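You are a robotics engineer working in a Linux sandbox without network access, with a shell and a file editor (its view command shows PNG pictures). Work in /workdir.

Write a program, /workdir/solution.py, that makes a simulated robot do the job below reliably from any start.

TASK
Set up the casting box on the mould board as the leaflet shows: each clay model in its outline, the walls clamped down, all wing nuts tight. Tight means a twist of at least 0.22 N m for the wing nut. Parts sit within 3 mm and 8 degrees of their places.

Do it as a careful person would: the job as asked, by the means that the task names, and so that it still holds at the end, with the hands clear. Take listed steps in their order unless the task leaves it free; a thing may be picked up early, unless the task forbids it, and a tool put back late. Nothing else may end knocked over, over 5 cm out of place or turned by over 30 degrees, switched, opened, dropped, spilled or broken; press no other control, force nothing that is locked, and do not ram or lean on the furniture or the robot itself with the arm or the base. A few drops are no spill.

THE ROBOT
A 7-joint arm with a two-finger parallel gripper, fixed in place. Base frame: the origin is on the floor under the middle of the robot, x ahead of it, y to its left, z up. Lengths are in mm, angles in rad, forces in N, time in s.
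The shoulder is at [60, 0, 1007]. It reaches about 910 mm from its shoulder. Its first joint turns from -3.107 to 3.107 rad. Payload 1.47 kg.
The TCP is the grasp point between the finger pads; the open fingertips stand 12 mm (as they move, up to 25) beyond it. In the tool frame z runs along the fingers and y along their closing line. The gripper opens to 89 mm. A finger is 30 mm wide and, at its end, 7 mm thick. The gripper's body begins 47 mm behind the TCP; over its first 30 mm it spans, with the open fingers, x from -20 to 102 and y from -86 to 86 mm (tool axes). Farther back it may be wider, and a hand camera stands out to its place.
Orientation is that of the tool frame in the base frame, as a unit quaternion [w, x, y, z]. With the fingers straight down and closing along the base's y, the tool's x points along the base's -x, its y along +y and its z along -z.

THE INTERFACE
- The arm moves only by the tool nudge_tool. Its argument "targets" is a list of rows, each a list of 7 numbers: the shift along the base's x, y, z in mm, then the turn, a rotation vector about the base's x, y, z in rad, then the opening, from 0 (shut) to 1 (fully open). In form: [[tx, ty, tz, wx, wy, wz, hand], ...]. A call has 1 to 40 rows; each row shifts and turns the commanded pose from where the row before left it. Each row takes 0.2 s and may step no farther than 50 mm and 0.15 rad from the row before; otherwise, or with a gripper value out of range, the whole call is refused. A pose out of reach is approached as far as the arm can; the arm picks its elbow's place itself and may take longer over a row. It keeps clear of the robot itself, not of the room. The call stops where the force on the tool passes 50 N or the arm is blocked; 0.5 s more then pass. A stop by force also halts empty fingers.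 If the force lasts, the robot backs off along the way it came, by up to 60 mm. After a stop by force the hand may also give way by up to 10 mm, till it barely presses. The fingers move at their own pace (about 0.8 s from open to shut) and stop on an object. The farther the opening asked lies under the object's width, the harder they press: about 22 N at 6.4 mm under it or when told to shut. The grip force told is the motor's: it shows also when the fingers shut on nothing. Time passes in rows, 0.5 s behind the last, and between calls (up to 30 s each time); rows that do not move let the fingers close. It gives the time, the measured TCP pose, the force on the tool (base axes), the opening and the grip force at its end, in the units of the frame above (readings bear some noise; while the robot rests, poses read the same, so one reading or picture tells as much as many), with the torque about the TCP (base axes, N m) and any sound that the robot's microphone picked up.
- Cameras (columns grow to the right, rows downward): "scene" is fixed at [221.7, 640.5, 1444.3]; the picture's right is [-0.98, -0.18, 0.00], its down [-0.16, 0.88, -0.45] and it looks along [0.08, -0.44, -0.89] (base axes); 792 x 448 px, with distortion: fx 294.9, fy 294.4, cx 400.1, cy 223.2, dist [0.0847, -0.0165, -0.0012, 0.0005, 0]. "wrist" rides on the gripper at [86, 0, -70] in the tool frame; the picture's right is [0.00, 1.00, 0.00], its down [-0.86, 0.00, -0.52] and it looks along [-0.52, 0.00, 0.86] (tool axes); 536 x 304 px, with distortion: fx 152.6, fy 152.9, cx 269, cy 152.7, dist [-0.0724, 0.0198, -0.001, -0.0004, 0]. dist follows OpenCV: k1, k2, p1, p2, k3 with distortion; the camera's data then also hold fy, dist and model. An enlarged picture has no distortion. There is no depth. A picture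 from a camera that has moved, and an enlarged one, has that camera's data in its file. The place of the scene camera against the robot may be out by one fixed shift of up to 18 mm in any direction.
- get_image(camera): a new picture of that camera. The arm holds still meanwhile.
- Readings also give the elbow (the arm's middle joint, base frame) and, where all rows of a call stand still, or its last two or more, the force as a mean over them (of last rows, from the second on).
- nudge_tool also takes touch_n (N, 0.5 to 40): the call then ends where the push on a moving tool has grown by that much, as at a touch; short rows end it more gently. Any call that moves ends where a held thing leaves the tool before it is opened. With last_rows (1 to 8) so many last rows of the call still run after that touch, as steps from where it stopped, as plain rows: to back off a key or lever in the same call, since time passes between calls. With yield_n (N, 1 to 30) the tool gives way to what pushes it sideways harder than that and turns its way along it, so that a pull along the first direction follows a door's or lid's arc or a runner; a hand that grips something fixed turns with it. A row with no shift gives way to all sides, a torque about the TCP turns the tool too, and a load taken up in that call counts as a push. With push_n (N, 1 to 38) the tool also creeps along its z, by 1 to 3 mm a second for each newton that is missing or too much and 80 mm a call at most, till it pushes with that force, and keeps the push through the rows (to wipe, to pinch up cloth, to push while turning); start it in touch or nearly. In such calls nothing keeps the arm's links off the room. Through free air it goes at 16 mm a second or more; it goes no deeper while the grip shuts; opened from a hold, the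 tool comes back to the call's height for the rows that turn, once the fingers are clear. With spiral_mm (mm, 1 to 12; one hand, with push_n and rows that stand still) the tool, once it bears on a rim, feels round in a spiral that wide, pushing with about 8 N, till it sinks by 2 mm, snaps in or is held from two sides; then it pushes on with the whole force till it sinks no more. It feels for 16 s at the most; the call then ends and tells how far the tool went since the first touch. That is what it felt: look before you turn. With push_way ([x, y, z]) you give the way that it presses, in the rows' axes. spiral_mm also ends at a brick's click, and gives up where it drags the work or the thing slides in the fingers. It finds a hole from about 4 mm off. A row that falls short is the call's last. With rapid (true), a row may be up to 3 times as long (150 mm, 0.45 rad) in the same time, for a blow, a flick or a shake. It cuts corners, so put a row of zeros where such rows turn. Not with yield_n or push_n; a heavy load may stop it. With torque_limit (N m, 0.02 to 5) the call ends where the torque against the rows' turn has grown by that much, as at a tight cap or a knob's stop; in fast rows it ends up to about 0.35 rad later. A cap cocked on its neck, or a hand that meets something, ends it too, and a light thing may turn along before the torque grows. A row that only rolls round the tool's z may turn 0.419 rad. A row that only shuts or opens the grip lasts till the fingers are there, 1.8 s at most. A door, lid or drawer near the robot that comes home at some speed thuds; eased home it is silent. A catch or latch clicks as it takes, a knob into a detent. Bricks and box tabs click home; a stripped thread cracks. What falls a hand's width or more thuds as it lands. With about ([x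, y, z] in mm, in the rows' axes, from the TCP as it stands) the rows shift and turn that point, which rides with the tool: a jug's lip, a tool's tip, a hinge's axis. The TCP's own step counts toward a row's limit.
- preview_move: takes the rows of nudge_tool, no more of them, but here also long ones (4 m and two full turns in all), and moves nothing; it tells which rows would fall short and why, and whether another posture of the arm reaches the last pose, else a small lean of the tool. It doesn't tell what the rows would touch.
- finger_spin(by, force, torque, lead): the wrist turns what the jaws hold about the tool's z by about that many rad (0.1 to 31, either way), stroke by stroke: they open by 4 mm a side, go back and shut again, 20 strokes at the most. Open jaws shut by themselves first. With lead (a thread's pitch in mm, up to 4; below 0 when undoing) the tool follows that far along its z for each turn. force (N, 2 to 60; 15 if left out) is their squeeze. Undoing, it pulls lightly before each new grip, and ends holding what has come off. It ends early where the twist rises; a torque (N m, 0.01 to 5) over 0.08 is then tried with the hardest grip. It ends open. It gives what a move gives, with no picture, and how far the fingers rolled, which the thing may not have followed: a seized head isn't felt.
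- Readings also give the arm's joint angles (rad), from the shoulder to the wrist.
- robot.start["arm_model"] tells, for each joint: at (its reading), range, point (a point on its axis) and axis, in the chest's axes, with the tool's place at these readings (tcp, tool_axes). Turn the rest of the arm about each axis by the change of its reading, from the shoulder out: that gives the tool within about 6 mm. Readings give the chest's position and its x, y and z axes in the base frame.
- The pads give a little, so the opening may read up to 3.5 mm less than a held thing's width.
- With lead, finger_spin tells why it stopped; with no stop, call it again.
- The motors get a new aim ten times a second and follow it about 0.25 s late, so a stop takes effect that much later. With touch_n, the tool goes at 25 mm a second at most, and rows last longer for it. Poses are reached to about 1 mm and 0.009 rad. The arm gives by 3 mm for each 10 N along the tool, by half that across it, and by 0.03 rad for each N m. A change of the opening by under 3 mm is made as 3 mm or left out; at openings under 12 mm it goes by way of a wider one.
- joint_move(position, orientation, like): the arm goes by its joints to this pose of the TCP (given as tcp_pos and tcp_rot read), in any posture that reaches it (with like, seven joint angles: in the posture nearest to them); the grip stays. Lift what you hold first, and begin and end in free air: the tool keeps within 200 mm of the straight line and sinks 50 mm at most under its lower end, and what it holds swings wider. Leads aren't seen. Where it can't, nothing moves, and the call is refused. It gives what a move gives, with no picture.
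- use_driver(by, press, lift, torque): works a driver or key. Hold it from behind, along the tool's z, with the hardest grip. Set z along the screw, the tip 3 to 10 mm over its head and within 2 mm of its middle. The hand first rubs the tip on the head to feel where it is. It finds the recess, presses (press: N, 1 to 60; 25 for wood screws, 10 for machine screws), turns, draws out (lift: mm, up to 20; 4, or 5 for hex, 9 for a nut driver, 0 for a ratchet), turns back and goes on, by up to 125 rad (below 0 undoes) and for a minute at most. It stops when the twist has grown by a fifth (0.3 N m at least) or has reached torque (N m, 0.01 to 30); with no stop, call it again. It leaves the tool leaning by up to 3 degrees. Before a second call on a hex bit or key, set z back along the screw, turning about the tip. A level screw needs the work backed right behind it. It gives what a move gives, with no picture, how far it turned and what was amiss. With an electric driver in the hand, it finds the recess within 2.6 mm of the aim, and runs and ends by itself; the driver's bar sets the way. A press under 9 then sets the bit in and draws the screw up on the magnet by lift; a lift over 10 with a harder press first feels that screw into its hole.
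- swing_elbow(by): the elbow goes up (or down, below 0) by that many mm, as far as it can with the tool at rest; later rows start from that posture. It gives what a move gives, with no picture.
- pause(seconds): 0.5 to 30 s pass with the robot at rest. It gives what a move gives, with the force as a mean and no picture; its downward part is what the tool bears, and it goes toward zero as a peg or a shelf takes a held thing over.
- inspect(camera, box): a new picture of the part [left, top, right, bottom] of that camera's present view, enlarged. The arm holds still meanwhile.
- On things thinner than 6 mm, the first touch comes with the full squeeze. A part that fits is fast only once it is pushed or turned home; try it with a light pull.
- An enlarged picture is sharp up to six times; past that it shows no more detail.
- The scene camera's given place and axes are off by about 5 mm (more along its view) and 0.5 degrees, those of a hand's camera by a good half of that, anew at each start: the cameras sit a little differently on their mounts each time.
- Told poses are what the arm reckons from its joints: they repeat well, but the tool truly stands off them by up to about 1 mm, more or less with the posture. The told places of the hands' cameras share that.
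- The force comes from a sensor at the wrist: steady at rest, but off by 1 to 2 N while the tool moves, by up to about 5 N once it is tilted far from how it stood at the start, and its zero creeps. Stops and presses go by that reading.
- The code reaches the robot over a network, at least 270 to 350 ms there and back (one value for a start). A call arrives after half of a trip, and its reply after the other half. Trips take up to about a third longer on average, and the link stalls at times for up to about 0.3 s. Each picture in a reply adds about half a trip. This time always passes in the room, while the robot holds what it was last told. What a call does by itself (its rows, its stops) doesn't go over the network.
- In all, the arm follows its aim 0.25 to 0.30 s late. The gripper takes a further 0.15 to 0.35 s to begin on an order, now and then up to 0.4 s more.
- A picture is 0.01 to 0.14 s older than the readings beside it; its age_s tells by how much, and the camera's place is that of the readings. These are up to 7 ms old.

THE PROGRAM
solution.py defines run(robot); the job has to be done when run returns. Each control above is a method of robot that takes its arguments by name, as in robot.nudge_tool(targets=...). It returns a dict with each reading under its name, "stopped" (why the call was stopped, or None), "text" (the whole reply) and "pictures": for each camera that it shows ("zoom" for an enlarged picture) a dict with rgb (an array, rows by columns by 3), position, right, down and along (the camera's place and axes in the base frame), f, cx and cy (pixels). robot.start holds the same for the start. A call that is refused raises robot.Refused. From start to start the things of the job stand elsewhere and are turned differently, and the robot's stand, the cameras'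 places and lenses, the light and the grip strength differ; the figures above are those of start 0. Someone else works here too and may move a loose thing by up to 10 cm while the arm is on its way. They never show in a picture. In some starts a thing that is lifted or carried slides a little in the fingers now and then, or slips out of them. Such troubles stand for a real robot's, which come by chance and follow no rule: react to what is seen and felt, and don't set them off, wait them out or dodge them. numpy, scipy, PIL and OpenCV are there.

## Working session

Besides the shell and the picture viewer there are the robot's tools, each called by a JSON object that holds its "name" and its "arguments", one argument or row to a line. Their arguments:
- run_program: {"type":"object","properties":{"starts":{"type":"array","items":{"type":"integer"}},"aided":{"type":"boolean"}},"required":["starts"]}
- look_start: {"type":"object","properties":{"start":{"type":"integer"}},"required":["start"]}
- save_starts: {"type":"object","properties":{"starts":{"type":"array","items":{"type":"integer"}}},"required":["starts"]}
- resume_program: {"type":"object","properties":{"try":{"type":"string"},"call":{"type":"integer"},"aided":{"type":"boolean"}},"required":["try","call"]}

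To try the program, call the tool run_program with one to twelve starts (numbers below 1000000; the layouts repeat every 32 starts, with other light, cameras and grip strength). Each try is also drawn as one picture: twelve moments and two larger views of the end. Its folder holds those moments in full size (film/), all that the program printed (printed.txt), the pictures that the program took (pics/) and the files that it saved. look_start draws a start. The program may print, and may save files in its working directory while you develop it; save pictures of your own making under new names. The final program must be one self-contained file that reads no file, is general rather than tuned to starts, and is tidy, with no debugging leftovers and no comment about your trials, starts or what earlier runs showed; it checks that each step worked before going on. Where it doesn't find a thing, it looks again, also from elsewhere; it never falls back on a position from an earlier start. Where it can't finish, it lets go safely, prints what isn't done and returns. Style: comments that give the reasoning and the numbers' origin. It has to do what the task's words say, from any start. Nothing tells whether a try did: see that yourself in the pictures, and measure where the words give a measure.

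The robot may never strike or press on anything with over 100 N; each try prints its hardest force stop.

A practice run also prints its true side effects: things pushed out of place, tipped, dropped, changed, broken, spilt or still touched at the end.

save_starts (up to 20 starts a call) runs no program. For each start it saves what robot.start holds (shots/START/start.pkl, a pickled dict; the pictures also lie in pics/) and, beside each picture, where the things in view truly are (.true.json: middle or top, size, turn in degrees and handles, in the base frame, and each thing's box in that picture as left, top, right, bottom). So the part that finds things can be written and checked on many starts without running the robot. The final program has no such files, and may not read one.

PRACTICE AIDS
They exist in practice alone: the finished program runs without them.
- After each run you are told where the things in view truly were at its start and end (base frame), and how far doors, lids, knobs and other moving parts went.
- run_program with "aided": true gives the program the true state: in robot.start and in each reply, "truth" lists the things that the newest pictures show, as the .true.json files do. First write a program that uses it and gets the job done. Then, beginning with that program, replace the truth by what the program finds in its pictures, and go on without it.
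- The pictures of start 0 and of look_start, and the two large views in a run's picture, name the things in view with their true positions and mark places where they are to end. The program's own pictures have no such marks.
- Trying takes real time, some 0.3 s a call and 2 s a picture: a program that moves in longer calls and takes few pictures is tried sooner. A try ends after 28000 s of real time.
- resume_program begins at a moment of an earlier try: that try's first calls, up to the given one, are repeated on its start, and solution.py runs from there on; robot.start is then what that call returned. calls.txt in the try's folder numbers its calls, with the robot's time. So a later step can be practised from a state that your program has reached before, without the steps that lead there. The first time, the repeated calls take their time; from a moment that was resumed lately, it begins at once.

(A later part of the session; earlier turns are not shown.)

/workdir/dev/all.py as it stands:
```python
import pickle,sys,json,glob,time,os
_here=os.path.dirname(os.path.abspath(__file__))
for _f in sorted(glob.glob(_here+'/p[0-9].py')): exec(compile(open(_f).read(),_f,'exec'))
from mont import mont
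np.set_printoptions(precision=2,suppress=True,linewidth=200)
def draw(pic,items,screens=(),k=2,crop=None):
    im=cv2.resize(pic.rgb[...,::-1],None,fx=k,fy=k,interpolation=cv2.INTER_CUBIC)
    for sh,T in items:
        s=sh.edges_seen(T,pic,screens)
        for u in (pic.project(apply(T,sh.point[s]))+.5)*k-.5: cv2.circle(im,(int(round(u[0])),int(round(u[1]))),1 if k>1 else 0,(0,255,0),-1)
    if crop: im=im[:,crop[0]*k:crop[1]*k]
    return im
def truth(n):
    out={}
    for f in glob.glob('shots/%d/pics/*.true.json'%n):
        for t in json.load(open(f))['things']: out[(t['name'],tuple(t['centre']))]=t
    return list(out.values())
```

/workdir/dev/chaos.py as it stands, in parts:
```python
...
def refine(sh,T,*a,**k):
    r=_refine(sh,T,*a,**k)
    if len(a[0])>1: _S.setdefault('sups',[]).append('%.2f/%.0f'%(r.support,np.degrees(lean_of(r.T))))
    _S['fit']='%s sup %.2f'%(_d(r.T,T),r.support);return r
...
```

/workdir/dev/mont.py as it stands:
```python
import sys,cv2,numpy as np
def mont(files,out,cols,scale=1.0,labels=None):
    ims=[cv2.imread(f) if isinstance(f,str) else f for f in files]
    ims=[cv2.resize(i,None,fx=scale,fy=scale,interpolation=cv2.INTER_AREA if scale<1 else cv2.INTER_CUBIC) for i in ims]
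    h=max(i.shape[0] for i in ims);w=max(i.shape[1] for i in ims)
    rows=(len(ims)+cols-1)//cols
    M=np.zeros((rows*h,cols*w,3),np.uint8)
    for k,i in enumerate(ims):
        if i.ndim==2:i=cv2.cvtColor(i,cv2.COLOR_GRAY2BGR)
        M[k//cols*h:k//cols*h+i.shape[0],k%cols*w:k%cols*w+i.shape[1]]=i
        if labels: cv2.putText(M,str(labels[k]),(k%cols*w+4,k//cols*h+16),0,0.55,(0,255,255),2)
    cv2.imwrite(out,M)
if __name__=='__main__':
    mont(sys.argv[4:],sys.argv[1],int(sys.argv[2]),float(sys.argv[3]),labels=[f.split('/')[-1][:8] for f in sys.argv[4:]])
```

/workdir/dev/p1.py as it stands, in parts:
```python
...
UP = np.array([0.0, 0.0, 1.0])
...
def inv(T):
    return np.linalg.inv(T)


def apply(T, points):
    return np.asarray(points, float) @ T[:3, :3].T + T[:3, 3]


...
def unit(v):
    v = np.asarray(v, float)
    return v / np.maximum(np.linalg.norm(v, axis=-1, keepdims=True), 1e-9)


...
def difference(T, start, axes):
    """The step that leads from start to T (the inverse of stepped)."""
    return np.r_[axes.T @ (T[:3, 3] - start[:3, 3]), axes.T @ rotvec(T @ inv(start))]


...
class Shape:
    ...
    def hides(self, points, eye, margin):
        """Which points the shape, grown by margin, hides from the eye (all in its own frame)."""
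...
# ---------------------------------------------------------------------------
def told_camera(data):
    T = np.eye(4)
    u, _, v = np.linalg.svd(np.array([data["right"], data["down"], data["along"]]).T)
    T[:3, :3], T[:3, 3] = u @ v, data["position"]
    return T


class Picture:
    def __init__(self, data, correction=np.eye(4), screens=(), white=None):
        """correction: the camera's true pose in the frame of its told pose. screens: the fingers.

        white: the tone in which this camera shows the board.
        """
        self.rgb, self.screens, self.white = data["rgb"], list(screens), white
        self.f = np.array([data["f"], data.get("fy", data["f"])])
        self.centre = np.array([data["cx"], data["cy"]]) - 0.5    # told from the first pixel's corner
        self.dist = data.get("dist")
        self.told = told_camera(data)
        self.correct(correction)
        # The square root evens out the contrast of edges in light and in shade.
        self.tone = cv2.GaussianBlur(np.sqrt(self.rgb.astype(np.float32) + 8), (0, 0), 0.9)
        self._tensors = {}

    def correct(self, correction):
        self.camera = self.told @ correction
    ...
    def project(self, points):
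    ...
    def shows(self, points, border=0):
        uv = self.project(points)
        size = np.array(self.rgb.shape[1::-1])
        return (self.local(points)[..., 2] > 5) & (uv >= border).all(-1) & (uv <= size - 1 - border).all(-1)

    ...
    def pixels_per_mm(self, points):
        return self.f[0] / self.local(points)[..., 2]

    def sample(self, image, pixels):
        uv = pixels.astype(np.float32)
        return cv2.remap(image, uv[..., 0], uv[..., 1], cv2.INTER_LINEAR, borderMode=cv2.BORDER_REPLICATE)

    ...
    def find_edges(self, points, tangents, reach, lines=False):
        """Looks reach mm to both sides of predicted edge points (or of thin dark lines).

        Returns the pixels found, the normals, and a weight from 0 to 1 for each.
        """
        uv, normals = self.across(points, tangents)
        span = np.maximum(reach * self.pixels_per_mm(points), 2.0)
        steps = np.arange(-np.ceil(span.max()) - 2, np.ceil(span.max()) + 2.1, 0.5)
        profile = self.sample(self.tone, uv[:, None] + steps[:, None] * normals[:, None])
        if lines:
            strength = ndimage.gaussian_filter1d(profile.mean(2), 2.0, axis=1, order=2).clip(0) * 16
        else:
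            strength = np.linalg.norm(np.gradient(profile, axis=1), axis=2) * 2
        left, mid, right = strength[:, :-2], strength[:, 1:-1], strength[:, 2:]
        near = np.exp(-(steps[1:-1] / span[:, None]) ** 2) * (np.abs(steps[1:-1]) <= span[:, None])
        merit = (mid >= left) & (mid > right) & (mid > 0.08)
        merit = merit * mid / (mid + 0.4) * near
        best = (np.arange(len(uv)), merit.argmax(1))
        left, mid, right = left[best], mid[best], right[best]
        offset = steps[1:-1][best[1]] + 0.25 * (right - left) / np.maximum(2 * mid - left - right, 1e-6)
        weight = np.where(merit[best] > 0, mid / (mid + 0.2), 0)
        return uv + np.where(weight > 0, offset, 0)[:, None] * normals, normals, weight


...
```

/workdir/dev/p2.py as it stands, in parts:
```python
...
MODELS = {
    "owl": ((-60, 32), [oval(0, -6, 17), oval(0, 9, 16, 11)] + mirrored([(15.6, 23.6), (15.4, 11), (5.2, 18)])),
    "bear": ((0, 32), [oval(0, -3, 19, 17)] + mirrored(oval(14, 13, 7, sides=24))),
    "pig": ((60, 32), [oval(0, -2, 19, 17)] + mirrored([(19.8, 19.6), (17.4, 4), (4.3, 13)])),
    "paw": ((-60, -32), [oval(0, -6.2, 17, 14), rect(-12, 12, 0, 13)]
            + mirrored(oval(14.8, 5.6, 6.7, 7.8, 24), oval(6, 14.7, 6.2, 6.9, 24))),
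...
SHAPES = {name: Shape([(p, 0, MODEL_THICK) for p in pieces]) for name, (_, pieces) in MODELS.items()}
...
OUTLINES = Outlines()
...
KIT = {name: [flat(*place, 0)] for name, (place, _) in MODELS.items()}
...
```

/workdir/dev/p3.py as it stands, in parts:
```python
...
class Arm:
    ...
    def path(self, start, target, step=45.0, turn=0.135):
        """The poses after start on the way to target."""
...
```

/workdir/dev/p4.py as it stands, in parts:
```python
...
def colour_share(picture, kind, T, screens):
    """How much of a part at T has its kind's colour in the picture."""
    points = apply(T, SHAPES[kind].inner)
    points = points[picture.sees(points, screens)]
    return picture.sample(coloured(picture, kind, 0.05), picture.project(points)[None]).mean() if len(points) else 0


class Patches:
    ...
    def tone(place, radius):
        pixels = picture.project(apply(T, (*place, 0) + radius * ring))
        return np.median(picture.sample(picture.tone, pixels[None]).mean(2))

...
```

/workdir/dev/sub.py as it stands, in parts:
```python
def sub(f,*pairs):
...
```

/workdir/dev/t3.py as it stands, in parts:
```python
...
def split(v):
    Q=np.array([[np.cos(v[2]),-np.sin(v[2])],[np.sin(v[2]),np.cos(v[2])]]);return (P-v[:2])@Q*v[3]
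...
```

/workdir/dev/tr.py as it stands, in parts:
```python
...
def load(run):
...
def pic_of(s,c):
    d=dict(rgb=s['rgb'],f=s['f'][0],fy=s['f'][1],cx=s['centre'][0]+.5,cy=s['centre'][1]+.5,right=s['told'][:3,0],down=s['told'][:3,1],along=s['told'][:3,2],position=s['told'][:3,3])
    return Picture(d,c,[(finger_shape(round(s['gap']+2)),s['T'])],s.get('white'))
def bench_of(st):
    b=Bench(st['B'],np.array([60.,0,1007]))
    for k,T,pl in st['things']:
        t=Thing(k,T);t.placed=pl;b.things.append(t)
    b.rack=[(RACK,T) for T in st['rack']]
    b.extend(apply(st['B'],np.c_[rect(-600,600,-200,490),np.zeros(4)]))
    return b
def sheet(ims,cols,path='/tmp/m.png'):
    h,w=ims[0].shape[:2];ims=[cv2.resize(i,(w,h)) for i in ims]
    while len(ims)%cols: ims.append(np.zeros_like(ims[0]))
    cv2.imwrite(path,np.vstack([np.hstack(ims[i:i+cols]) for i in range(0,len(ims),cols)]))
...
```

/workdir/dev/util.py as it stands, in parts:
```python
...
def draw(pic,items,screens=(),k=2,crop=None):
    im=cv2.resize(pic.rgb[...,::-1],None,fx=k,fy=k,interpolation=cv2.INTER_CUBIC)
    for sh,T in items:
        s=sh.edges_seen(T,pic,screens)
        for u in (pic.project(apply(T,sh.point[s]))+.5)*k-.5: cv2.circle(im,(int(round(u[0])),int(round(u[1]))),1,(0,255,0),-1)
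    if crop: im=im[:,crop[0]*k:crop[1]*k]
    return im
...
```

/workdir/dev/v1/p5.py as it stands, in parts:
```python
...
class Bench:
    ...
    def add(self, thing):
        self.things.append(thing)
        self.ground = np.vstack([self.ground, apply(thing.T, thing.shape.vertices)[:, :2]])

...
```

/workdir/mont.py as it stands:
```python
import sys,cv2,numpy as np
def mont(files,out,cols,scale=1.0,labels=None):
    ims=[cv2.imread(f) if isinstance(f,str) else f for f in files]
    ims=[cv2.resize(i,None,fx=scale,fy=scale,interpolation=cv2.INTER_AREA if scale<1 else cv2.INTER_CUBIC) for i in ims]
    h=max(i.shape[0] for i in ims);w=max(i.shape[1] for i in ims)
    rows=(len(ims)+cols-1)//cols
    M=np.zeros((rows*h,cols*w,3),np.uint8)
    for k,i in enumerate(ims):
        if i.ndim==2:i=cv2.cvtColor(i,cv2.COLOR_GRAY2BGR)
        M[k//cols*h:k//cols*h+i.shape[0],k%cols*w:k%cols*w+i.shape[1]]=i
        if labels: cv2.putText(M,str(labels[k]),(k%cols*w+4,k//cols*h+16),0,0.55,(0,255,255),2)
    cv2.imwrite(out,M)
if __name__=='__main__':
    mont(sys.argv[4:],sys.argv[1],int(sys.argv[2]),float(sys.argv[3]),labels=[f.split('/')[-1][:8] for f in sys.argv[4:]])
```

```bash
cd /workdir && cat dev/t_loc.py | head -40; grep -h " hold " runs/02[5-9]*/log.txt runs/03*/log.txt | awk '{gsub(/[\[\]]/," "); if ($4>2||$4<-2||$6>2||$6<-2||$8>3||$8<-3||$9>5||$9<-5) print}' | wc -l;  grep -h " hold " runs/02[5-9]*/log.txt runs/03*/log.txt | wc -l
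for r in runs/02[5-9]* runs/03*; do awk -v r=$r '/ pick /{k=$4" "$5} / hold /{l=$0; gsub(/[\[\]]/," "); if ($4>2||$4<-2||$6>2||$6<-2||$8>3||$8<-3||$9>5||$9<-5) print substr(r,6),k,l}' $r/log.txt 2>/dev/null; done | sed -E 's/ +/ /g'
```

```text
"""python3 dev/t_loc.py RUN... : replays the recorded locates; prints those that disagree with the truth"""
from tr import *
NAME={'long wall':'long mould','short wall':'short mould'}
class Out(Exception): pass
class RJ(Job):
    def __init__(s,st,shots):
        s.bench=bench_of(st);s.c=st['c'];s.shots=shots;s.n=0
        class A:
            def polar(a,T): return np.zeros(6)
        s.arm=A()
    def go_to_view(s,*a,**k): pass
    def look(s,p):
        if s.n>=len(s.shots): raise Out
        s.n+=1;return pic_of(s.shots[s.n-1],s.c)
_find=Search.find;M=[]
def _f(s,*a,**k):
    r=_find(s,*a,**k);M.extend((round(float(x[0]),2),round(apply(x[1],SHAPES[a[0]].middle)[2]),round(np.degrees(lean_of(x[1])))) for x in r);return r
Search.find=_f
def cases(run):
    tr=load(run);L=tr['locates']
    for i,(call,idx,st) in enumerate(L):
        nxt=L[i+1][0] if i+1<len(L) else 1e9
        shots=[];last=call
        for s in tr['shots']:
            if call<s['call']<=nxt and not s['kind'] and s['call']-last<=4 and len(shots)<4: shots.append(s);last=s['call']
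        if shots: yield call,idx,st,shots
if __name__=='__main__':
  for run in sys.argv[1:]:
    n=0;t0=time.time()
    for call,idx,st,shots in cases(run):
        j=RJ(st,shots);t=j.bench.things[idx];M.clear();T0=t.T.copy();n+=1
        try: r=j.locate(t)
        except Out: r='out' if np.allclose(T0,t.T) else 'wide'
        tru=[x for s in shots for x in (s.get('truth') or []) if NAME.get(t.kind,t.kind) in x['name']]
        x=min(tru,key=lambda x:np.linalg.norm(t.centre-x['centre'])) if tru else None
        lean=np.degrees(lean_of(t.T));d=np.linalg.norm(t.centre-x['centre']) if x else 0
        dt=abs(lean-x['tilt']) if x else 0
        if t.kind in('washer','bar'): dt=min(dt,abs(180-lean-x['tilt'])) if x else 0
        if r in(False,'out') or d>4.5 or dt>12 or t.askew: print(run,call,t.kind,r,'ASKEW'*t.askew,j.n,len(shots),t.centre.round(),round(lean),x and (x['centre'],x['tilt']),sorted(set(M))[::-1][:3])
    print(run,n,'%.0fs'%(time.time()-t0))
70
712
025_start10 short wall 257 574 hold [-4. -0.2 1.7 -0.1 4. 0.1] sup 0.78
025_start10 short wall 309 682 hold [-5.1 -0.3 0.2 -0.1 0.5 0.2] sup 0.77
026_start13 bar w 183 452 hold [ 1.1 -0.2 2.8 -0. 2.1 0.2] sup 0.93
026_start14 nut w 424 1100 hold [ 1. -0.1 -0.5 0.3 0.9 8.9] sup 0.97
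026_start15 short wall 157 399 hold [ 1.9 0.3 2.7 0.2 1.9 -0. ] sup 0.84
026_start15 short wall 172 438 hold [2.7 0.3 5.2 0.1 2.9 0.1] sup 0.93
026_start16 leaf w 112 283 hold [-0.7 0.4 0.7 0.2 0.6 5.3] sup 0.93
026_start16 short wall 160 396 hold [-0.4 0.5 -2.1 0.3 -0.1 -0. ] sup 0.76
026_start18 nut w 364 904 hold [-0.1 -0.2 4.6 -0. -0.1 0.2] sup 0.90
026_start19 owl w 43 134 hold [ 1. 0.4 0.6 -0. -3.2 -0.2] sup 0.90
026_start19 nut w 609 1589 hold [2.4 0. 0.4 0.5 0.6 2. ] sup 0.87
026_start5 paw w 108 253 hold [-0.8 0.1 4. 0.4 1.8 -0.3] sup 0.83
026_start5 leaf w 137 312 hold [-0.6 -0. 1.3 -0.1 0.2 12.2] sup 0.92
027_start32 bar w 542 1229 hold [ 1.1 -0. -4.7 -0. -0.2 -0. ] sup 0.80
027_start32 washer w 561 1270 hold [-2.3 0.5 -0.2 -0. 0.6 0.1] sup 1.00
027_start33 pig w 143 347 hold [ 0.2 0.5 -15.1 -0.7 2.5 -2.5] sup 0.96
027_start33 leaf w 282 641 hold [ 0.1 -0.3 -0.7 0.2 14.5 -0.7] sup 0.93
027_start33 leaf w 313 689 hold [-0.4 0.1 -0.1 0.2 12. 0.9] sup 0.92
027_start33 leaf w 390 830 hold [ 0.1 0.1 0.3 -0. 13. 0.1] sup 0.97
027_start33 leaf w 421 878 hold [ 0.9 -0. -1.2 0. 7.9 -0.2] sup 0.92
027_start34 owl w 59 161 hold [-0.4 0.1 -0.6 0. -3.9 0.1] sup 0.93
027_start34 paw w 165 378 hold [-1.2 0.3 -2.8 -2.1 -6. 0.3] sup 0.96
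027_start34 paw w 227 476 hold [ 0. -0.6 -0. 1.4 3.2 -0.3] sup 0.96
027_start34 short wall 476 985 hold [ 0.8 0.1 -12.7 0.1 -1.4 -0.1] sup 0.75
027_start35 leaf w 194 470 hold [ 0. -0.4 -3.1 1.5 0.4 -1.4] sup 0.87
027_start35 leaf w 299 641 hold [-0.5 -0.3 -3.3 -0.5 -1.3 6.5] sup 0.92
027_start35 leaf w 404 811 hold [-1.6 -0.5 -4.3 0.5 -0.1 5.4] sup 0.93
027_start35 leaf w 509 981 hold [ 0.9 -0.1 -4.3 0.5 0.5 6.1] sup 0.94
027_start35 long wall 617 1168 hold [ 3.7 0. 3. -0. 4.5 0.1] sup 0.83
027_start35 short wall 671 1300 hold [ 0.8 0.1 3.1 -0.1 2.4 0.1] sup 0.90
027_start35 short wall 756 1460 hold [-3. 0.1 -0.2 0.2 -0.1 0.1] sup 0.73
027_start36 bear w 57 173 hold [-0.7 0.1 5.4 -0.3 5.3 -0.4] sup 0.89
027_start36 paw w 120 328 hold [-0.5 0.4 -3.2 1.7 0.1 1.4] sup 0.96
027_start36 paw w 230 529 hold [-0.9 -0.1 -2.7 -0.7 -2.9 0.9] sup 0.93
027_start36 short wall 467 1040 hold [ 1.5 -0.2 3.2 0.1 3.1 -0. ] sup 0.92
027_start36 washer w 596 1351 hold [ -1.4 0.1 1.7 0. 0.7 -17.8] sup 1.00
027_start36 washer w 655 1491 hold [ 0.3 -0.2 1.2 -0.4 2.8 6.7] sup 0.95
027_start36 nut w 762 1814 hold [-0.1 0.2 1.2 0.1 -0.6 8. ] sup 0.92
027_start37 owl w 94 253 hold [-1.8 -0.4 -4.8 -0.2 -6.3 -0. ] sup 0.96
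027_start37 owl w 204 447 hold [-0.7 -0.1 -4.4 -0.2 -6.4 0.7] sup 0.97
027_start37 owl w 311 626 hold [-0.9 -0.4 -4.7 0.1 -6.3 0. ] sup 0.95
027_start37 owl w 342 675 hold [ 1.7 -0.1 -1.2 0. -3.2 0. ] sup 0.95
027_start37 long wall 603 1217 hold [ 3.6 0.1 6.1 -0. 5.7 -0.2] sup 0.79
027_start37 nut w 989 2106 hold [ 2. -0.3 -11.9 0.3 9.7 -2.2] sup 0.76
027_start38 paw w 129 320 hold [-0.1 0.4 -4.2 -0.9 -2.7 0. ] sup 0.94
027_start38 paw w 239 511 hold [ 0.4 0.3 -4. 0.4 -2.9 0.1] sup 0.94
028_start42 heart w 71 180 hold [-0.5 -0.1 -0.6 0.6 -4.5 -0.6] sup 0.92
028_start42 paw w 191 470 hold [ 2.6 -0.2 -0.5 0. -0.3 7.5] sup 0.94
029_start45 owl w 79 191 hold [-2.6 0.2 0.6 -0.2 -0.1 -3.6] sup 0.96
029_start46 short wall 228 526 hold [ 3.1 -0.7 8.6 -0.2 5.6 0.1] sup 0.85
029_start47 leaf w 176 402 hold [ -6. -0. 2.6 0.8 -24.5 -13. ] sup 0.84
029_start47 leaf w 207 452 hold [ 7. -1.1 -8.3 -0.1 -17.4 10.3] sup 0.84
029_start47 leaf w 238 502 hold [-4.4 0.2 1.5 -0.1 -2. 4.8] sup 0.96
029_start47 leaf w 282 583 hold [0.2 0.1 0.3 0.1 0.4 5.7] sup 0.93
030_start49 leaf w 126 312 hold [ 0.7 0.1 0.4 -0. 0.4 5.5] sup 0.94
030_start50 short wall 202 490 hold [ 1.8 -0.1 6. -0.1 3.4 0.1] sup 0.72
030_start50 bar w 220 532 hold [ 0.6 -0.1 2.2 -0. 2.6 0. ] sup 0.85
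030_start50 nut w 551 1272 hold [ -0.1 0.3 -10.6 -0.4 -2.6 -0.2] sup 0.85
030_start51 paw w 82 226 hold [-2.1 -0.1 0. 0.4 -1.7 0.6] sup 0.85
030_start51 short wall 166 427 hold [ 0.9 0.2 -2.2 0.1 -0.3 0.1] sup 0.78
031_start66 pig w 71 196 hold [ 1.6 -0.9 -0.1 0.3 0.3 9.7] sup 0.96
031_start68 washer w 344 899 hold [-3.1 -0.1 -6.5 0.1 0.8 -0.2] sup 0.97
032_start72 long wall 123 332 hold [ 3.4 -0.1 8.9 -0.1 4.6 -0. ] sup 0.88
033_start69 leaf w 247 580 hold [ 1.1 -0.1 0.6 -0.1 0.4 5.7] sup 0.95
033_start69 long wall 340 854 hold [ 3.7 -0.1 4.9 0. 4.4 -0.1] sup 0.93
033_start69 long wall 379 962 hold [ 3.8 -0.2 3.2 -0.1 3.8 0.1] sup 0.93
034_start71 leaf w 109 273 hold [ 8.1 0.4 8.8 0.9 -24.8 -2.8] sup 0.92
034_start71 long wall 126 315 hold [ 5.3 -0.1 3.5 -0. 4.7 0. ] sup 0.92
034_start71 washer w 448 1138 hold [ -1. 0.7 1.6 -0. 0.8 -17.7] sup 0.98
034_start74 long wall 172 411 hold [ 4.2 -0.3 6.6 -0.2 5.2 -0. ] sup 0.91
```

```bash
cd /workdir && cat > dev/t_x.py <<'E'
import sys;sys.path.insert(0,'dev')
from tr import *
tr=load('034_start71');st=tr['states']['survey'];B=st['B'];c=st['c'];sh=SHAPES['leaf'];ims=[]
for s in tr['shots']:
    if s['call']==109:
        p=pic_of(s,c);T=s['T']@s['hold'];ax=s['T'][:3,:3]
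        f=refine(sh,T,[p],(2.5,1,.7,.02,.02,.1),ax);print(f.support,f.count,difference(f.T,T,ax))
        ims+=[draw(p,[(sh,f.T)],k=3,crop=(170,400))]
    if s['call']==115:
        p=pic_of(s,c);T=B@KIT['leaf'][0]
        f=refine(sh,T,[p],(3,3,.2,.003,.003,.1));print(f.support,f.count)
        ims+=[draw(p,[(sh,f.T)],k=3,crop=(170,400))]
sheet(ims,2)
E
python3 dev/t_x.py
```

```text
0.8545454545454545 110 [ 0.48  0.54 -0.16  0.   -0.    0.08]
0.898989898989899 99
```

View /tmp/m.png

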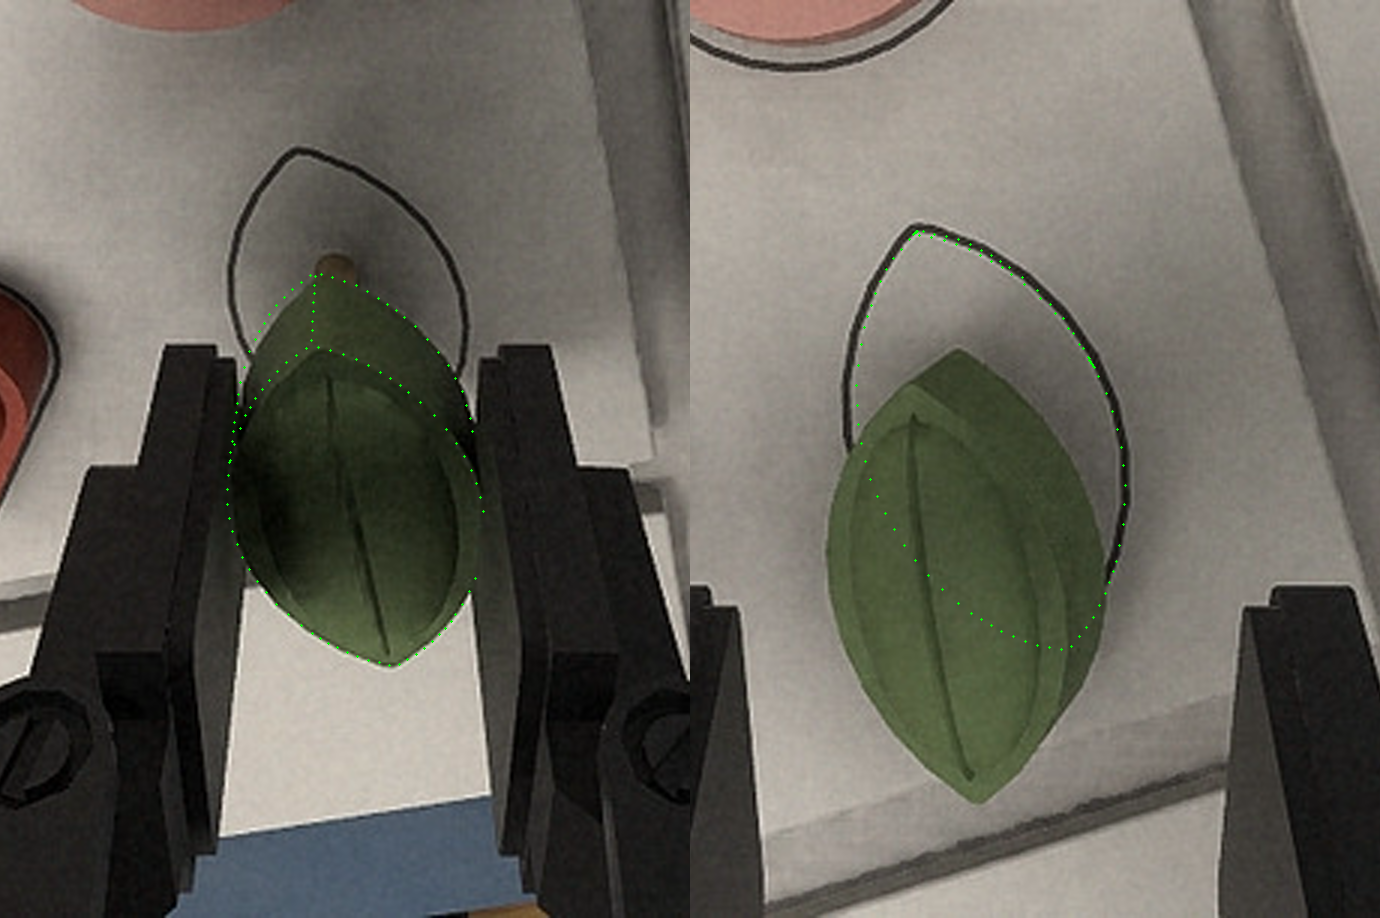

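```bash
cd /workdir && cat > dev/t_x.py <<'E'
import sys;sys.path.insert(0,'dev')
from tr import *
rng=np.random.default_rng(0);seen=set()
for d in sorted(glob.glob('runs/02[6-9]*')+glob.glob('runs/03[0134]*')):
    run=d[5:]
    if run[4:] in seen: continue
    seen.add(run[4:])
    try: tr=pickle.load(open(d+'/trace.pkl','rb'))
    except Exception: continue
    st=tr['states'].get('survey')
    if not st: continue
    G=[];C=[]
    for s in tr['shots'][16:40:2]:
        if 'jpg' in s: s['rgb']=cv2.imdecode(s['jpg'],1)
        p=pic_of(s,st['c']);g=np.linalg.norm(np.gradient(p.tone,axis=0),axis=2);G.append((np.median(g),np.percentile(g,25)))
        loc=np.c_[rng.uniform(-1,1,(400,2))*[250,140]+[268,152]-p.centre,np.ones(400)*p.f[0]]/3.0
        pts=apply(p.camera,loc);t=unit(rng.normal(size=(400,3)))
        uv,n,w=p.find_edges(pts,t,0.5);m=np.abs(((p.project(pts)-uv)*n).sum(1))/3
        C.append(np.mean((w>.3)&(m<.45)))
    print(run,'grain %.3f q25 %.3f (%.3f..%.3f) chance %.2f'%(*np.median(G,0),np.min(G,0)[1],np.max(G,0)[1],np.median(C)),'mean',s['rgb'].mean().round())
E
python3 dev/t_x.py
```

```text
027_start34 grain 0.037 q25 0.018 (0.014..0.025) chance 0.24 mean 97.0
028_start40 grain 0.031 q25 0.016 (0.011..0.027) chance 0.13 mean 99.0
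028_start41 grain 0.045 q25 0.024 (0.019..0.030) chance 0.27 mean 105.0
028_start42 grain 0.030 q25 0.015 (0.014..0.030) chance 0.15 mean 83.0
028_start43 grain 0.032 q25 0.016 (0.012..0.026) chance 0.15 mean 83.0
029_start44 grain 0.045 q25 0.020 (0.016..0.032) chance 0.24 mean 152.0
029_start45 grain 0.033 q25 0.015 (0.012..0.025) chance 0.20 mean 102.0
029_start46 grain 0.031 q25 0.013 (0.011..0.029) chance 0.19 mean 108.0
029_start47 grain 0.070 q25 0.036 (0.032..0.043) chance 0.45 mean 102.0
030_start48 grain 0.072 q25 0.036 (0.024..0.048) chance 0.41 mean 108.0
030_start49 grain 0.036 q25 0.015 (0.010..0.028) chance 0.20 mean 108.0
030_start50 grain 0.057 q25 0.033 (0.029..0.039) chance 0.42 mean 132.0
030_start51 grain 0.079 q25 0.040 (0.031..0.050) chance 0.45 mean 93.0
030_start64 grain 0.044 q25 0.021 (0.017..0.034) chance 0.25 mean 97.0
030_start65 grain 0.043 q25 0.020 (0.014..0.027) chance 0.23 mean 90.0
031_start66 grain 0.032 q25 0.015 (0.011..0.022) chance 0.18 mean 95.0
031_start67 grain 0.033 q25 0.015 (0.011..0.021) chance 0.19 mean 94.0
031_start68 grain 0.029 q25 0.013 (0.011..0.023) chance 0.16 mean 94.0
031_start69 grain 0.044 q25 0.026 (0.023..0.028) chance 0.31 mean 74.0
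031_start70 grain 0.041 q25 0.020 (0.016..0.033) chance 0.24 mean 131.0
034_start71 grain 0.073 q25 0.037 (0.027..0.050) chance 0.47 mean 97.0
034_start72 grain 0.038 q25 0.018 (0.012..0.026) chance 0.17 mean 103.0
034_start73 grain 0.054 q25 0.030 (0.020..0.039) chance 0.37 mean 125.0
034_start74 grain 0.054 q25 0.029 (0.025..0.038) chance 0.32 mean 173.0
034_start75 grain 0.036 q25 0.015 (0.009..0.023) chance 0.20 mean 100.0
034_start76 grain 0.030 q25 0.014 (0.011..0.021) chance 0.17 mean 102.0
```

```bash
cd /workdir && cp -r dev/p[0-9].py dev/bak3/../ 2>/dev/null; mkdir -p dev/bak4 && cp dev/p[0-9].py dev/bak4/; cat dev/sub.py; cat > dev/mkset.py <<'E'
"""collects hold pictures and pictures of the board with the truth"""
import sys;sys.path.insert(0,'dev')
from tr import *
import re
NAME={'long wall':'long mould','short wall':'short mould'}
H=[];S=[]
for d in sorted(glob.glob('runs/02[89]*')+glob.glob('runs/03[01345]*')):
    run=d[5:]
    try: tr=load(run)
    except Exception as e: print(run,e);continue
    st=tr['states'].get('survey')
    if not st: continue
    by={s['call']:s for s in tr['shots']}
    states={k:v for k,v in tr['states'].items() if k!='survey'}
    for l in open(d+'/log.txt'):
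        w=l.split();c=int(w[0])
        if c not in by or not by[c].get('truth'): continue
        s={k:v for k,v in by[c].items() if k!='rgb'};s.update(run=run,c=st['c'],B=st['B'],line=l.strip())
        if w[2]=='hold' or 'sit in the jaws' in l: H.append(s)
        if w[2] in('sits','review'):
            k=max([k for k in states if k<=c],default=None);s['st']={a:b for a,b in (states[k] if k else st).items() if a in('B','things','rack')};S.append(s)
print(len(H),len(S));pickle.dump((H,S),open('dev/set.pkl','wb'))
E
python3 dev/mkset.py; python3 -c "
import pickle
H,S=pickle.load(open('/workdir/dev/set.pkl','rb'));print(H[0]['truth'][:2])"
```

```text
def sub(f,*pairs):
    s=open(f'/workdir/dev/{f}.py').read()
    for a,b in zip(pairs[::2],pairs[1::2]):
        if isinstance(a,tuple):
            assert s.count(a[0])==1,(f,a,s.count(a[0]));i=s.index(a[0]);s=s[:i]+b+s[s.index(a[1],i):]
        else:
            assert s.count(a)==1,(f,a,s.count(a));s=s.replace(a,b)
    open(f'/workdir/dev/{f}.py','w').write(s)
331 374
[{'name': 'owl model', 'centre': [292.0, 448.0, 789.0], 'size': [34.0, 46.0, 18.0], 'yaw': -45.0, 'tilt': 0, 'foot_top_z': [780.0, 798.0]}, {'name': 'bear model', 'centre': [368.0, 155.0, 749.0], 'size': [42.0, 40.0, 18.0], 'yaw': 16.0, 'tilt': 0, 'foot_top_z': [740.0, 758.0]}]
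```

```bash
cd /workdir && python3 - <<'E'
import sys;sys.path.insert(0,'dev')
from sub import sub
sub('p1','''        self._tensors = {}

    def correct''','''        self.faint = max(0.08, _K[0] * np.median(np.linalg.norm(np.diff(self.tone, 2, axis=0), axis=2)))
        self._tensors = {}

    def erase(self, points):
        """Paints out a thin dark line that runs through these points. What covers it keeps its edges."""
        size = int(1.2 * np.median(self.pixels_per_mm(points)).clip(1, 8)) * 2 + 3
        mask = np.zeros(self.tone.shape[:2], np.uint8)
        for pixel in self.project(points[self.shows(points)]).round().astype(int).tolist():
            cv2.circle(mask, pixel, size // 2 + 1, 1, -1)
        disc = cv2.getStructuringElement(cv2.MORPH_ELLIPSE, (size, size))
        self.tone[mask > 0] = cv2.morphologyEx(self.tone, cv2.MORPH_CLOSE, disc)[mask > 0]

    def correct''','''        profile = self.sample(self.tone, uv[:, None] + steps[:, None] * normals[:, None])
''','''        profile = np.mean([self.sample(self.tone, self.project(points + along * tangents)[:, None]
                                       + steps[:, None] * normals[:, None]) for along in _K[1]], axis=0)
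''','(mid > 0.08)','(mid > self.faint)','mid / (mid + 0.2), 0)','mid / (mid + 2.5 * self.faint), 0)','def told_camera','_K=[0,(0,)]\ndef told_camera')
E
cat > dev/t_sit.py <<'E'
import sys;sys.path.insert(0,'dev')
from tr import *
import all as A
H,S=pickle.load(open('dev/set.pkl','rb'))
NAME={'long wall':'long mould','short wall':'short mould'}
def run(K,al,erase):
    A._K[:]=K,al;out=[]
    for s in S:
        if not any(w in s['line'] for w in list(MODELS)+['review']): continue
        s['rgb']=cv2.imdecode(s['jpg'],1);p=pic_of(s,s['c']);B=s['B'];b=bench_of(s['st'])
        if erase: p.erase(apply(B,OUTLINES.point))
        scr=b.fixtures+[(t.shape,t.T) for t in b.things if t.placed and t.kind not in MODELS]
        for k in MODELS:
            T=B@KIT[k][0];sh=SHAPES[k]
            if not p.shows(apply(T,sh.vertices),4).all(): continue
            t=[t for t in s['truth'] if t['name'].startswith(k)]
            d=np.linalg.norm(np.array(t[0]['centre'][:2])-T[:2,3]) if t else 99
            f=refine(sh,T,[p],(3,3,.2,.003,.003,.1),screens=scr)
            off=np.linalg.norm(f.T[:2,3]-T[:2,3])
            out.append((d<2.5,f.support,off,k,s['run'],s['call'],'review' in s['line'],d))
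        del s['rgb']
    tr=np.array([o[1] for o in out if o[0]]);fa=np.array([o[1] for o in out if not o[0]])
    print(K,al,erase,'true',len(tr),np.percentile(tr,(0,1,5,50)),'off',np.percentile([o[2] for o in out if o[0]],(50,99,100)),'false',len(fa),np.percentile(fa,(50,90,100)),flush=True)
    return out
if __name__=='__main__':
  for a in eval(sys.argv[1]):
    o=run(*a)
    if len(sys.argv)>2:
        print(*sorted([x for x in o if x[0]],key=lambda x:x[1])[:5],sep='\n');print(*sorted([x for x in o if not x[0]],key=lambda x:-x[1])[:5],sep='\n')
E
python3 dev/t_sit.py "[(0,(0,),0),(3,(0,),0),(0,(0,),1)]" & python3 dev/t_sit.py "[(2,(-.6,0,.6),0),(2,(-.6,0,.6),1),(3,(-.6,0,.6),1)]"; wait
```

```text
0 (0,) 0 true 429 [0.33 0.74 0.79 0.88] off [0.48 1.04 1.39] false 109 [0.46 0.77 0.95]
2 (-0.6, 0, 0.6) 0 true 429 [0.33 0.74 0.78 0.88] off [0.48 1.03 1.37] false 109 [0.47 0.75 0.86]
3 (0,) 0 true 429 [0.34 0.71 0.78 0.87] off [0.48 1.03 1.39] false 109 [0.4  0.74 0.89]
2 (-0.6, 0, 0.6) 1 true 429 [0.3  0.62 0.68 0.83] off [0.47 1.11 1.35] false 109 [0.19 0.48 0.57]
0 (0,) 1 true 429 [0.35 0.62 0.68 0.84] off [0.48 1.09 1.32] false 109 [0.27 0.53 0.74]
3 (-0.6, 0, 0.6) 1 true 429 [0.31 0.61 0.68 0.82] off [0.47 1.11 1.35] false 109 [0.14 0.45 0.55]
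```

```bash
cd /workdir && python3 dev/t_sit.py "[(2.5,(-.6,0,.6),1)]" v | sed 's/np.float64//g; s/np.//g' | sed -E 's/([0-9]\.[0-9][0-9])[0-9]+/\1/g'
```

```text
2.5 (-0.6, 0, 0.6) 1 true 429 [0.3  0.62 0.68 0.83] off [0.47 1.11 1.35] false 109 [0.17 0.47 0.55]
(True_, (0.30), (0.32), 'pig', '034_start72', 194, False, (0.09))
(True_, (0.57), (0.12), 'paw', '034_start76', 255, True, (0.76))
(True_, (0.59), (1.35), 'bear', '034_start72', 119, True, (0.63))
(True_, (0.60), (0.31), 'heart', '034_start76', 255, True, (1.63))
(True_, (0.61), (0.88), 'heart', '034_start72', 119, True, (0.44))
(False_, (0.55), (0.19), 'bear', '034_start76', 57, True, (293.15))
(False_, (0.55), (1.30), 'heart', '034_start76', 57, True, (401.15))
(False_, (0.53), (1.89), 'leaf', '034_start72', 119, True, (321.96))
(False_, (0.52), (0.69), 'leaf', '034_start73', 105, True, (366.82))
(False_, (0.52), (0.95), 'heart', '034_start73', 105, True, (431.94))
```

```bash
cd /workdir && cat > dev/t_x.py <<'E'
import sys;sys.path.insert(0,'dev')
from t_sit import *
ims=[]
for r,c in (('034_start76',57),('034_start72',119)):
    s=next(s for s in S if s['run']==r and s['call']==c);s['rgb']=cv2.imdecode(s['jpg'],1);p=pic_of(s,s['c']);ims.append(cv2.resize(p.rgb[60:250,130:400,::-1],None,fx=3,fy=3,interpolation=cv2.INTER_CUBIC))
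    p.erase(apply(s['B'],OUTLINES.point));ims.append(cv2.resize((p.tone**2-8).clip(0,255).astype(np.uint8)[60:250,130:400,::-1],None,fx=3,fy=3,interpolation=cv2.INTER_CUBIC));print(p.pixels_per_mm(s['B'][:3,3]),apply(inv(s['B']),p.eye))
sheet(ims,2)
E
python3 dev/t_x.py
```

```text
1.452046384642103 [ -1.55   9.64 228.76]
1.4532150834309472 [ -1.08  10.15 230.97]
```

View /tmp/m.png

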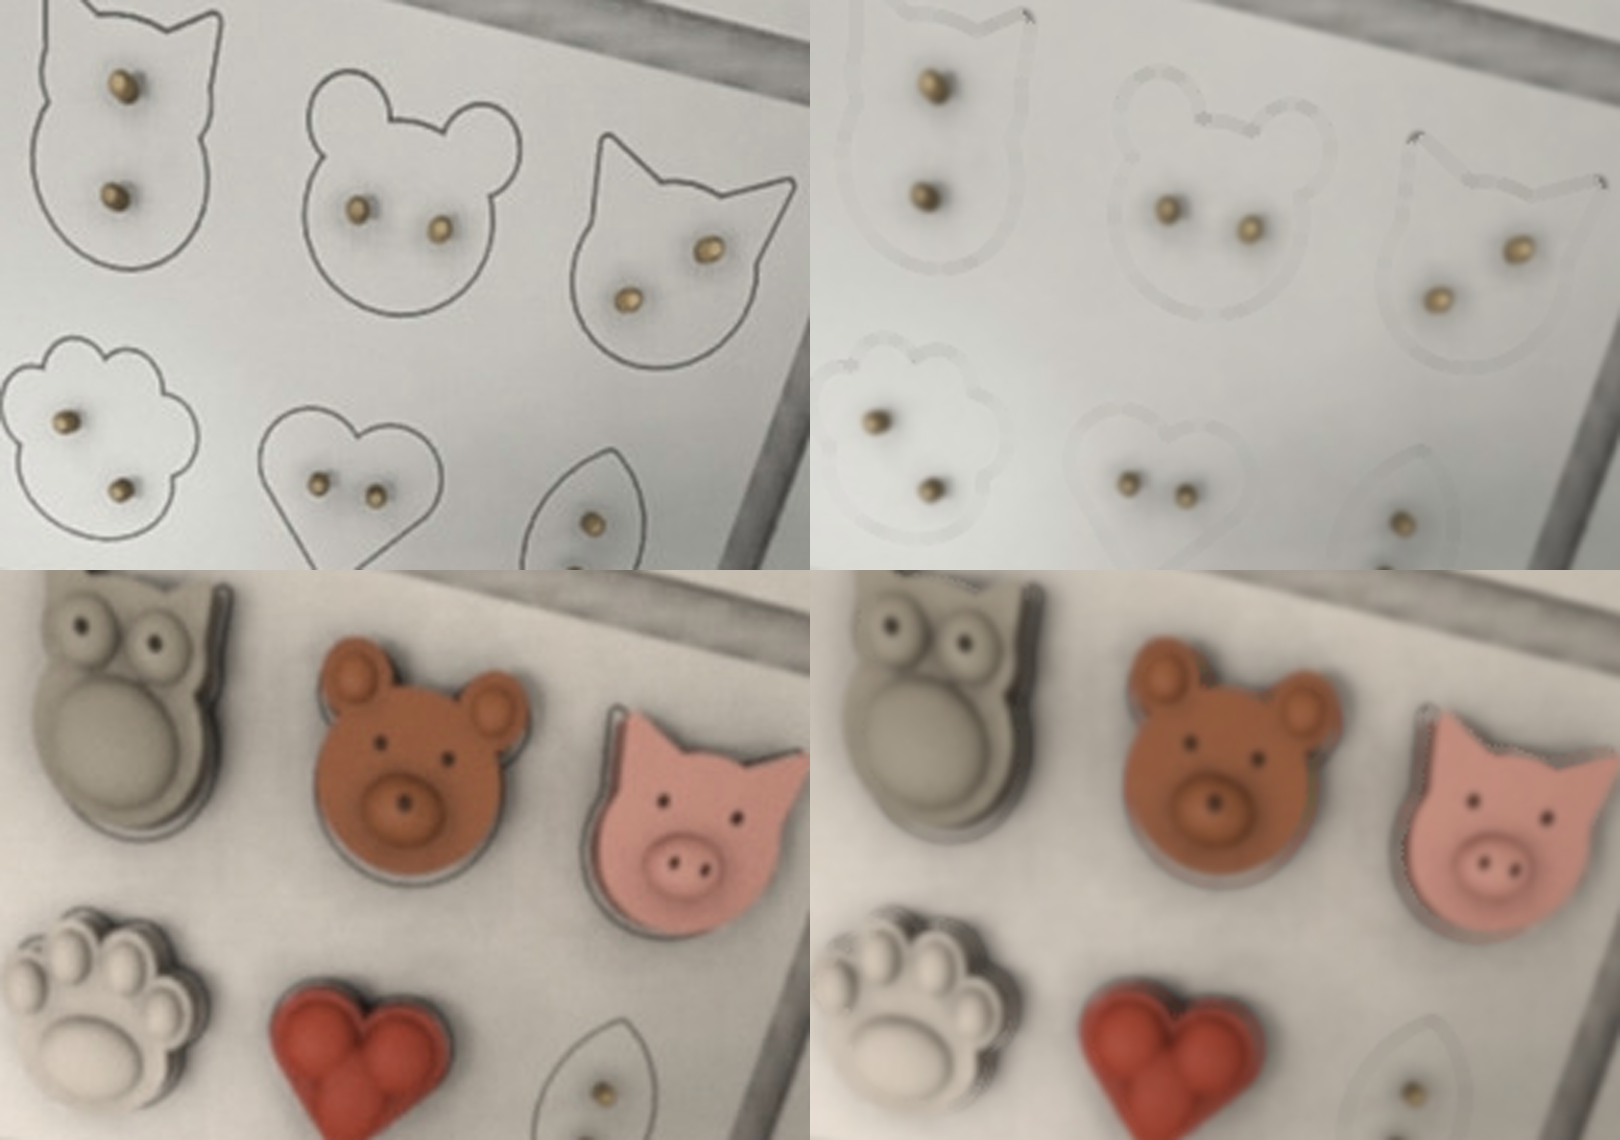

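```bash
cd /workdir && python3 - <<'E'
import sys;sys.path.insert(0,'dev')
from sub import sub
sub('p1',('    def erase','    def correct'),'''    def erase(self, points):
        """Paints out a thin dark line that runs through these points. What covers it keeps its edges."""
        size = int(0.7 * np.median(self.pixels_per_mm(points)).clip(1, 8)) * 2 + 5
        mask = np.zeros(self.tone.shape, np.uint8)
        for pixel in self.project(points[self.shows(points)]).round().astype(int).tolist():
            cv2.circle(mask, pixel, size // 2 + 1, (1, 1, 1), -1)
        closed = cv2.morphologyEx(self.rgb, cv2.MORPH_CLOSE, cv2.getStructuringElement(cv2.MORPH_ELLIPSE, (size, size)))
        self.tone = cv2.GaussianBlur(np.sqrt(np.where(mask, closed, self.rgb).astype(np.float32) + 8), (0, 0), 0.9)
        self.faint = max(self.faint, _K[2])

''','_K=[0,(0,)]','_K=[0,(0,),0]')
sub('t_sit','A._K[:]=K,al;','A._K[:]=K,al,erase;')
E
python3 dev/t_sit.py "[(2.5,(-.6,0,.6),.08),(2.5,(-.6,0,.6),.15)]" & python3 dev/t_sit.py "[(2.5,(-.6,0,.6),.25)]" v| sed 's/np.float64//g; s/np.//g' | sed -E 's/([0-9]\.[0-9][0-9])[0-9]+/\1/g'; wait
```

```text
2.5 (-0.6, 0, 0.6) 0.08 true 429 [0.29 0.56 0.63 0.84] off [0.46 1.02 1.25] false 109 [0.29 0.55 0.64]
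2.5 (-0.6, 0, 0.6) 0.25 true 429 [0.25 0.42 0.51 0.79] off [0.47 1.03 1.21] false 109 [0.07 0.47 0.65]
(True_, (0.25), (0.36), 'pig', '034_start72', 194, False, (0.09))
(True_, (0.33), (0.41), 'paw', '034_start73', 168, True, (1.24))
(True_, (0.4), (0.38), 'paw', '033_start69', 224, True, (1.50))
(True_, (0.41), (0.38), 'paw', '034_start72', 119, True, (1.11))
(True_, (0.42), (0.20), 'paw', '034_start76', 162, True, (0.67))
(False_, (0.65), (2.73), 'leaf', '033_start69', 87, True, (297.12))
(False_, (0.61), (1.24), 'leaf', '034_start71', 115, False, (13.20))
(False_, (0.53), (2.73), 'leaf', '033_start69', 240, True, (115.53))
(False_, (0.52), (1.14), 'heart', '033_start69', 105, True, (301.89))
(False_, (0.51), (0.63), 'heart', '033_start69', 144, True, (301.89))
2.5 (-0.6, 0, 0.6) 0.15 true 429 [0.28 0.52 0.6  0.82] off [0.46 1.03 1.24] false 109 [0.15 0.52 0.67]
```

```bash
cd /workdir && python3 - <<'E'
import sys;sys.path.insert(0,'dev')
from sub import sub
sub('p1',('    def erase','    def correct'),'','_K=[0,(0,),0]','_K=[2.5,(-.6,0,.6)]')
E
cat > dev/t_sit2.py <<'E'
import sys;sys.path.insert(0,'dev')
from tr import *
H,S=pickle.load(open('dev/set.pkl','rb'))
out=[]
for s in S:
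    if not any(w in s['line'] for w in list(MODELS)+['review']): continue
    s['rgb']=cv2.imdecode(s['jpg'],1);p=pic_of(s,s['c']);B=s['B'];b=bench_of(s['st'])
    scr=b.fixtures[2:]+[(t.shape,t.T) for t in b.things if t.placed and t.kind not in MODELS]
    for k in MODELS:
        T=B@KIT[k][0];sh=SHAPES[k]
        if not p.shows(apply(T,sh.vertices),4).all(): continue
        t=[t for t in s['truth'] if t['name'].startswith(k)]
        d=np.linalg.norm(np.array(t[0]['centre'][:2])-T[:2,3]) if t else 99
        own=np.abs(OUTLINES.point-KIT[k][0][:3,3]).max(1)<30
        pts=OUTLINES.point[own];n=np.cross(OUTLINES.tangent[own],UP)
        a,l,o=p.sample(p.tone,p.project(np.array([apply(B,pts+x*n) for x in (-2.5,0,2.5)]))).mean(2)
        bare=(l<0.93*np.minimum(a,o))&(np.abs(a/o-1)<0.06)
        hid=sh.hides(apply(inv(T)@B,pts),apply(inv(T),p.eye),-1)
        out.append((d<2.5,bare.mean(),(l<0.93*np.minimum(a,o))[hid].sum()/(hid.sum()+5),colour_share(p,k,T,scr),k,s['run'],s['call'],'review' in s['line'],d))
    del s['rgb']
for k in MODELS:
  for rev in (0,1):
    t=np.array([o[1:4] for o in out if o[0] and o[4]==k and o[7]==rev]);f=np.array([o[1:4] for o in out if not o[0] and o[4]==k and o[7]==rev]+[(1,1,0)])
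    print(k,rev,'true max',t.max(0)[:2],'min col',np.sort(t[:,2])[:2],'false min',f.min(0)[:2],'med',np.median(f,0),'max col %.2f'%f[:,2].max())
print([np.round(o[1:4],2) for o in out if o[4]=='leaf' and o[5]=='034_start71' and o[6]>110])
E
python3 dev/t_sit2.py
```

```text
owl 0 true max [0.1  0.12] min col [1. 1.] false min [0.85 0.57] med [0.93 0.78 0.03] max col 0.06
owl 1 true max [0.1  0.03] min col [0.97 0.98] false min [1.   0.86] med [1.   0.93 0.05] max col 0.09
bear 0 true max [0.03 0.02] min col [0.92 0.92] false min [1 1] med [1. 1. 0.] max col 0.00
bear 1 true max [0.17 0.  ] min col [0.89 0.9 ] false min [0.98 0.  ] med [0.99 0.5  0.  ] max col 0.00
pig 0 true max [0.11 0.  ] min col [0.22 0.98] false min [0.83 0.5 ] med [0.85 0.55 0.  ] max col 0.00
pig 1 true max [0.21 0.  ] min col [0.99 0.99] false min [1.   0.85] med [1.   0.85 0.  ] max col 0.00
paw 0 true max [0.14 0.06] min col [1. 1.] false min [0.75 0.44] med [0.76 0.53 0.96] max col 0.97
paw 1 true max [0.15 0.  ] min col [0.75 1.  ] false min [0.7  0.43] med [0.93 0.77 0.98] max col 0.99
heart 0 true max [0.03 0.03] min col [0.97 0.97] false min [0.68 0.3 ] med [0.79 0.51 0.  ] max col 0.00
heart 1 true max [0.03 0.  ] min col [0.93 0.94] false min [0.97 0.  ] med [0.97 0.   0.  ] max col 0.00
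leaf 0 true max [0.12 0.25] min col [1. 1.] false min [0.44 0.  ] med [0.81 0.44 0.  ] max col 0.66
leaf 1 true max [0.18 0.26] min col [0.99 0.99] false min [0.31 0.  ] med [1.   0.81 0.  ] max col 0.66
[array([0.44, 0.  , 0.66]), array([0.41, 0.38, 0.63]), array([0.44, 0.33, 0.63]), array([0.49, 0.  , 0.66]), array([0.34, 0.41, 0.62]), array([0.47, 0.  , 0.65]), array([0.34, 0.42, 0.63]), array([0.47, 0.  , 0.64]), array([0.35, 0.42, 0.64]), array([0.31, 0.38, 0.64]), array([0.5 , 0.04, 0.66])]
```

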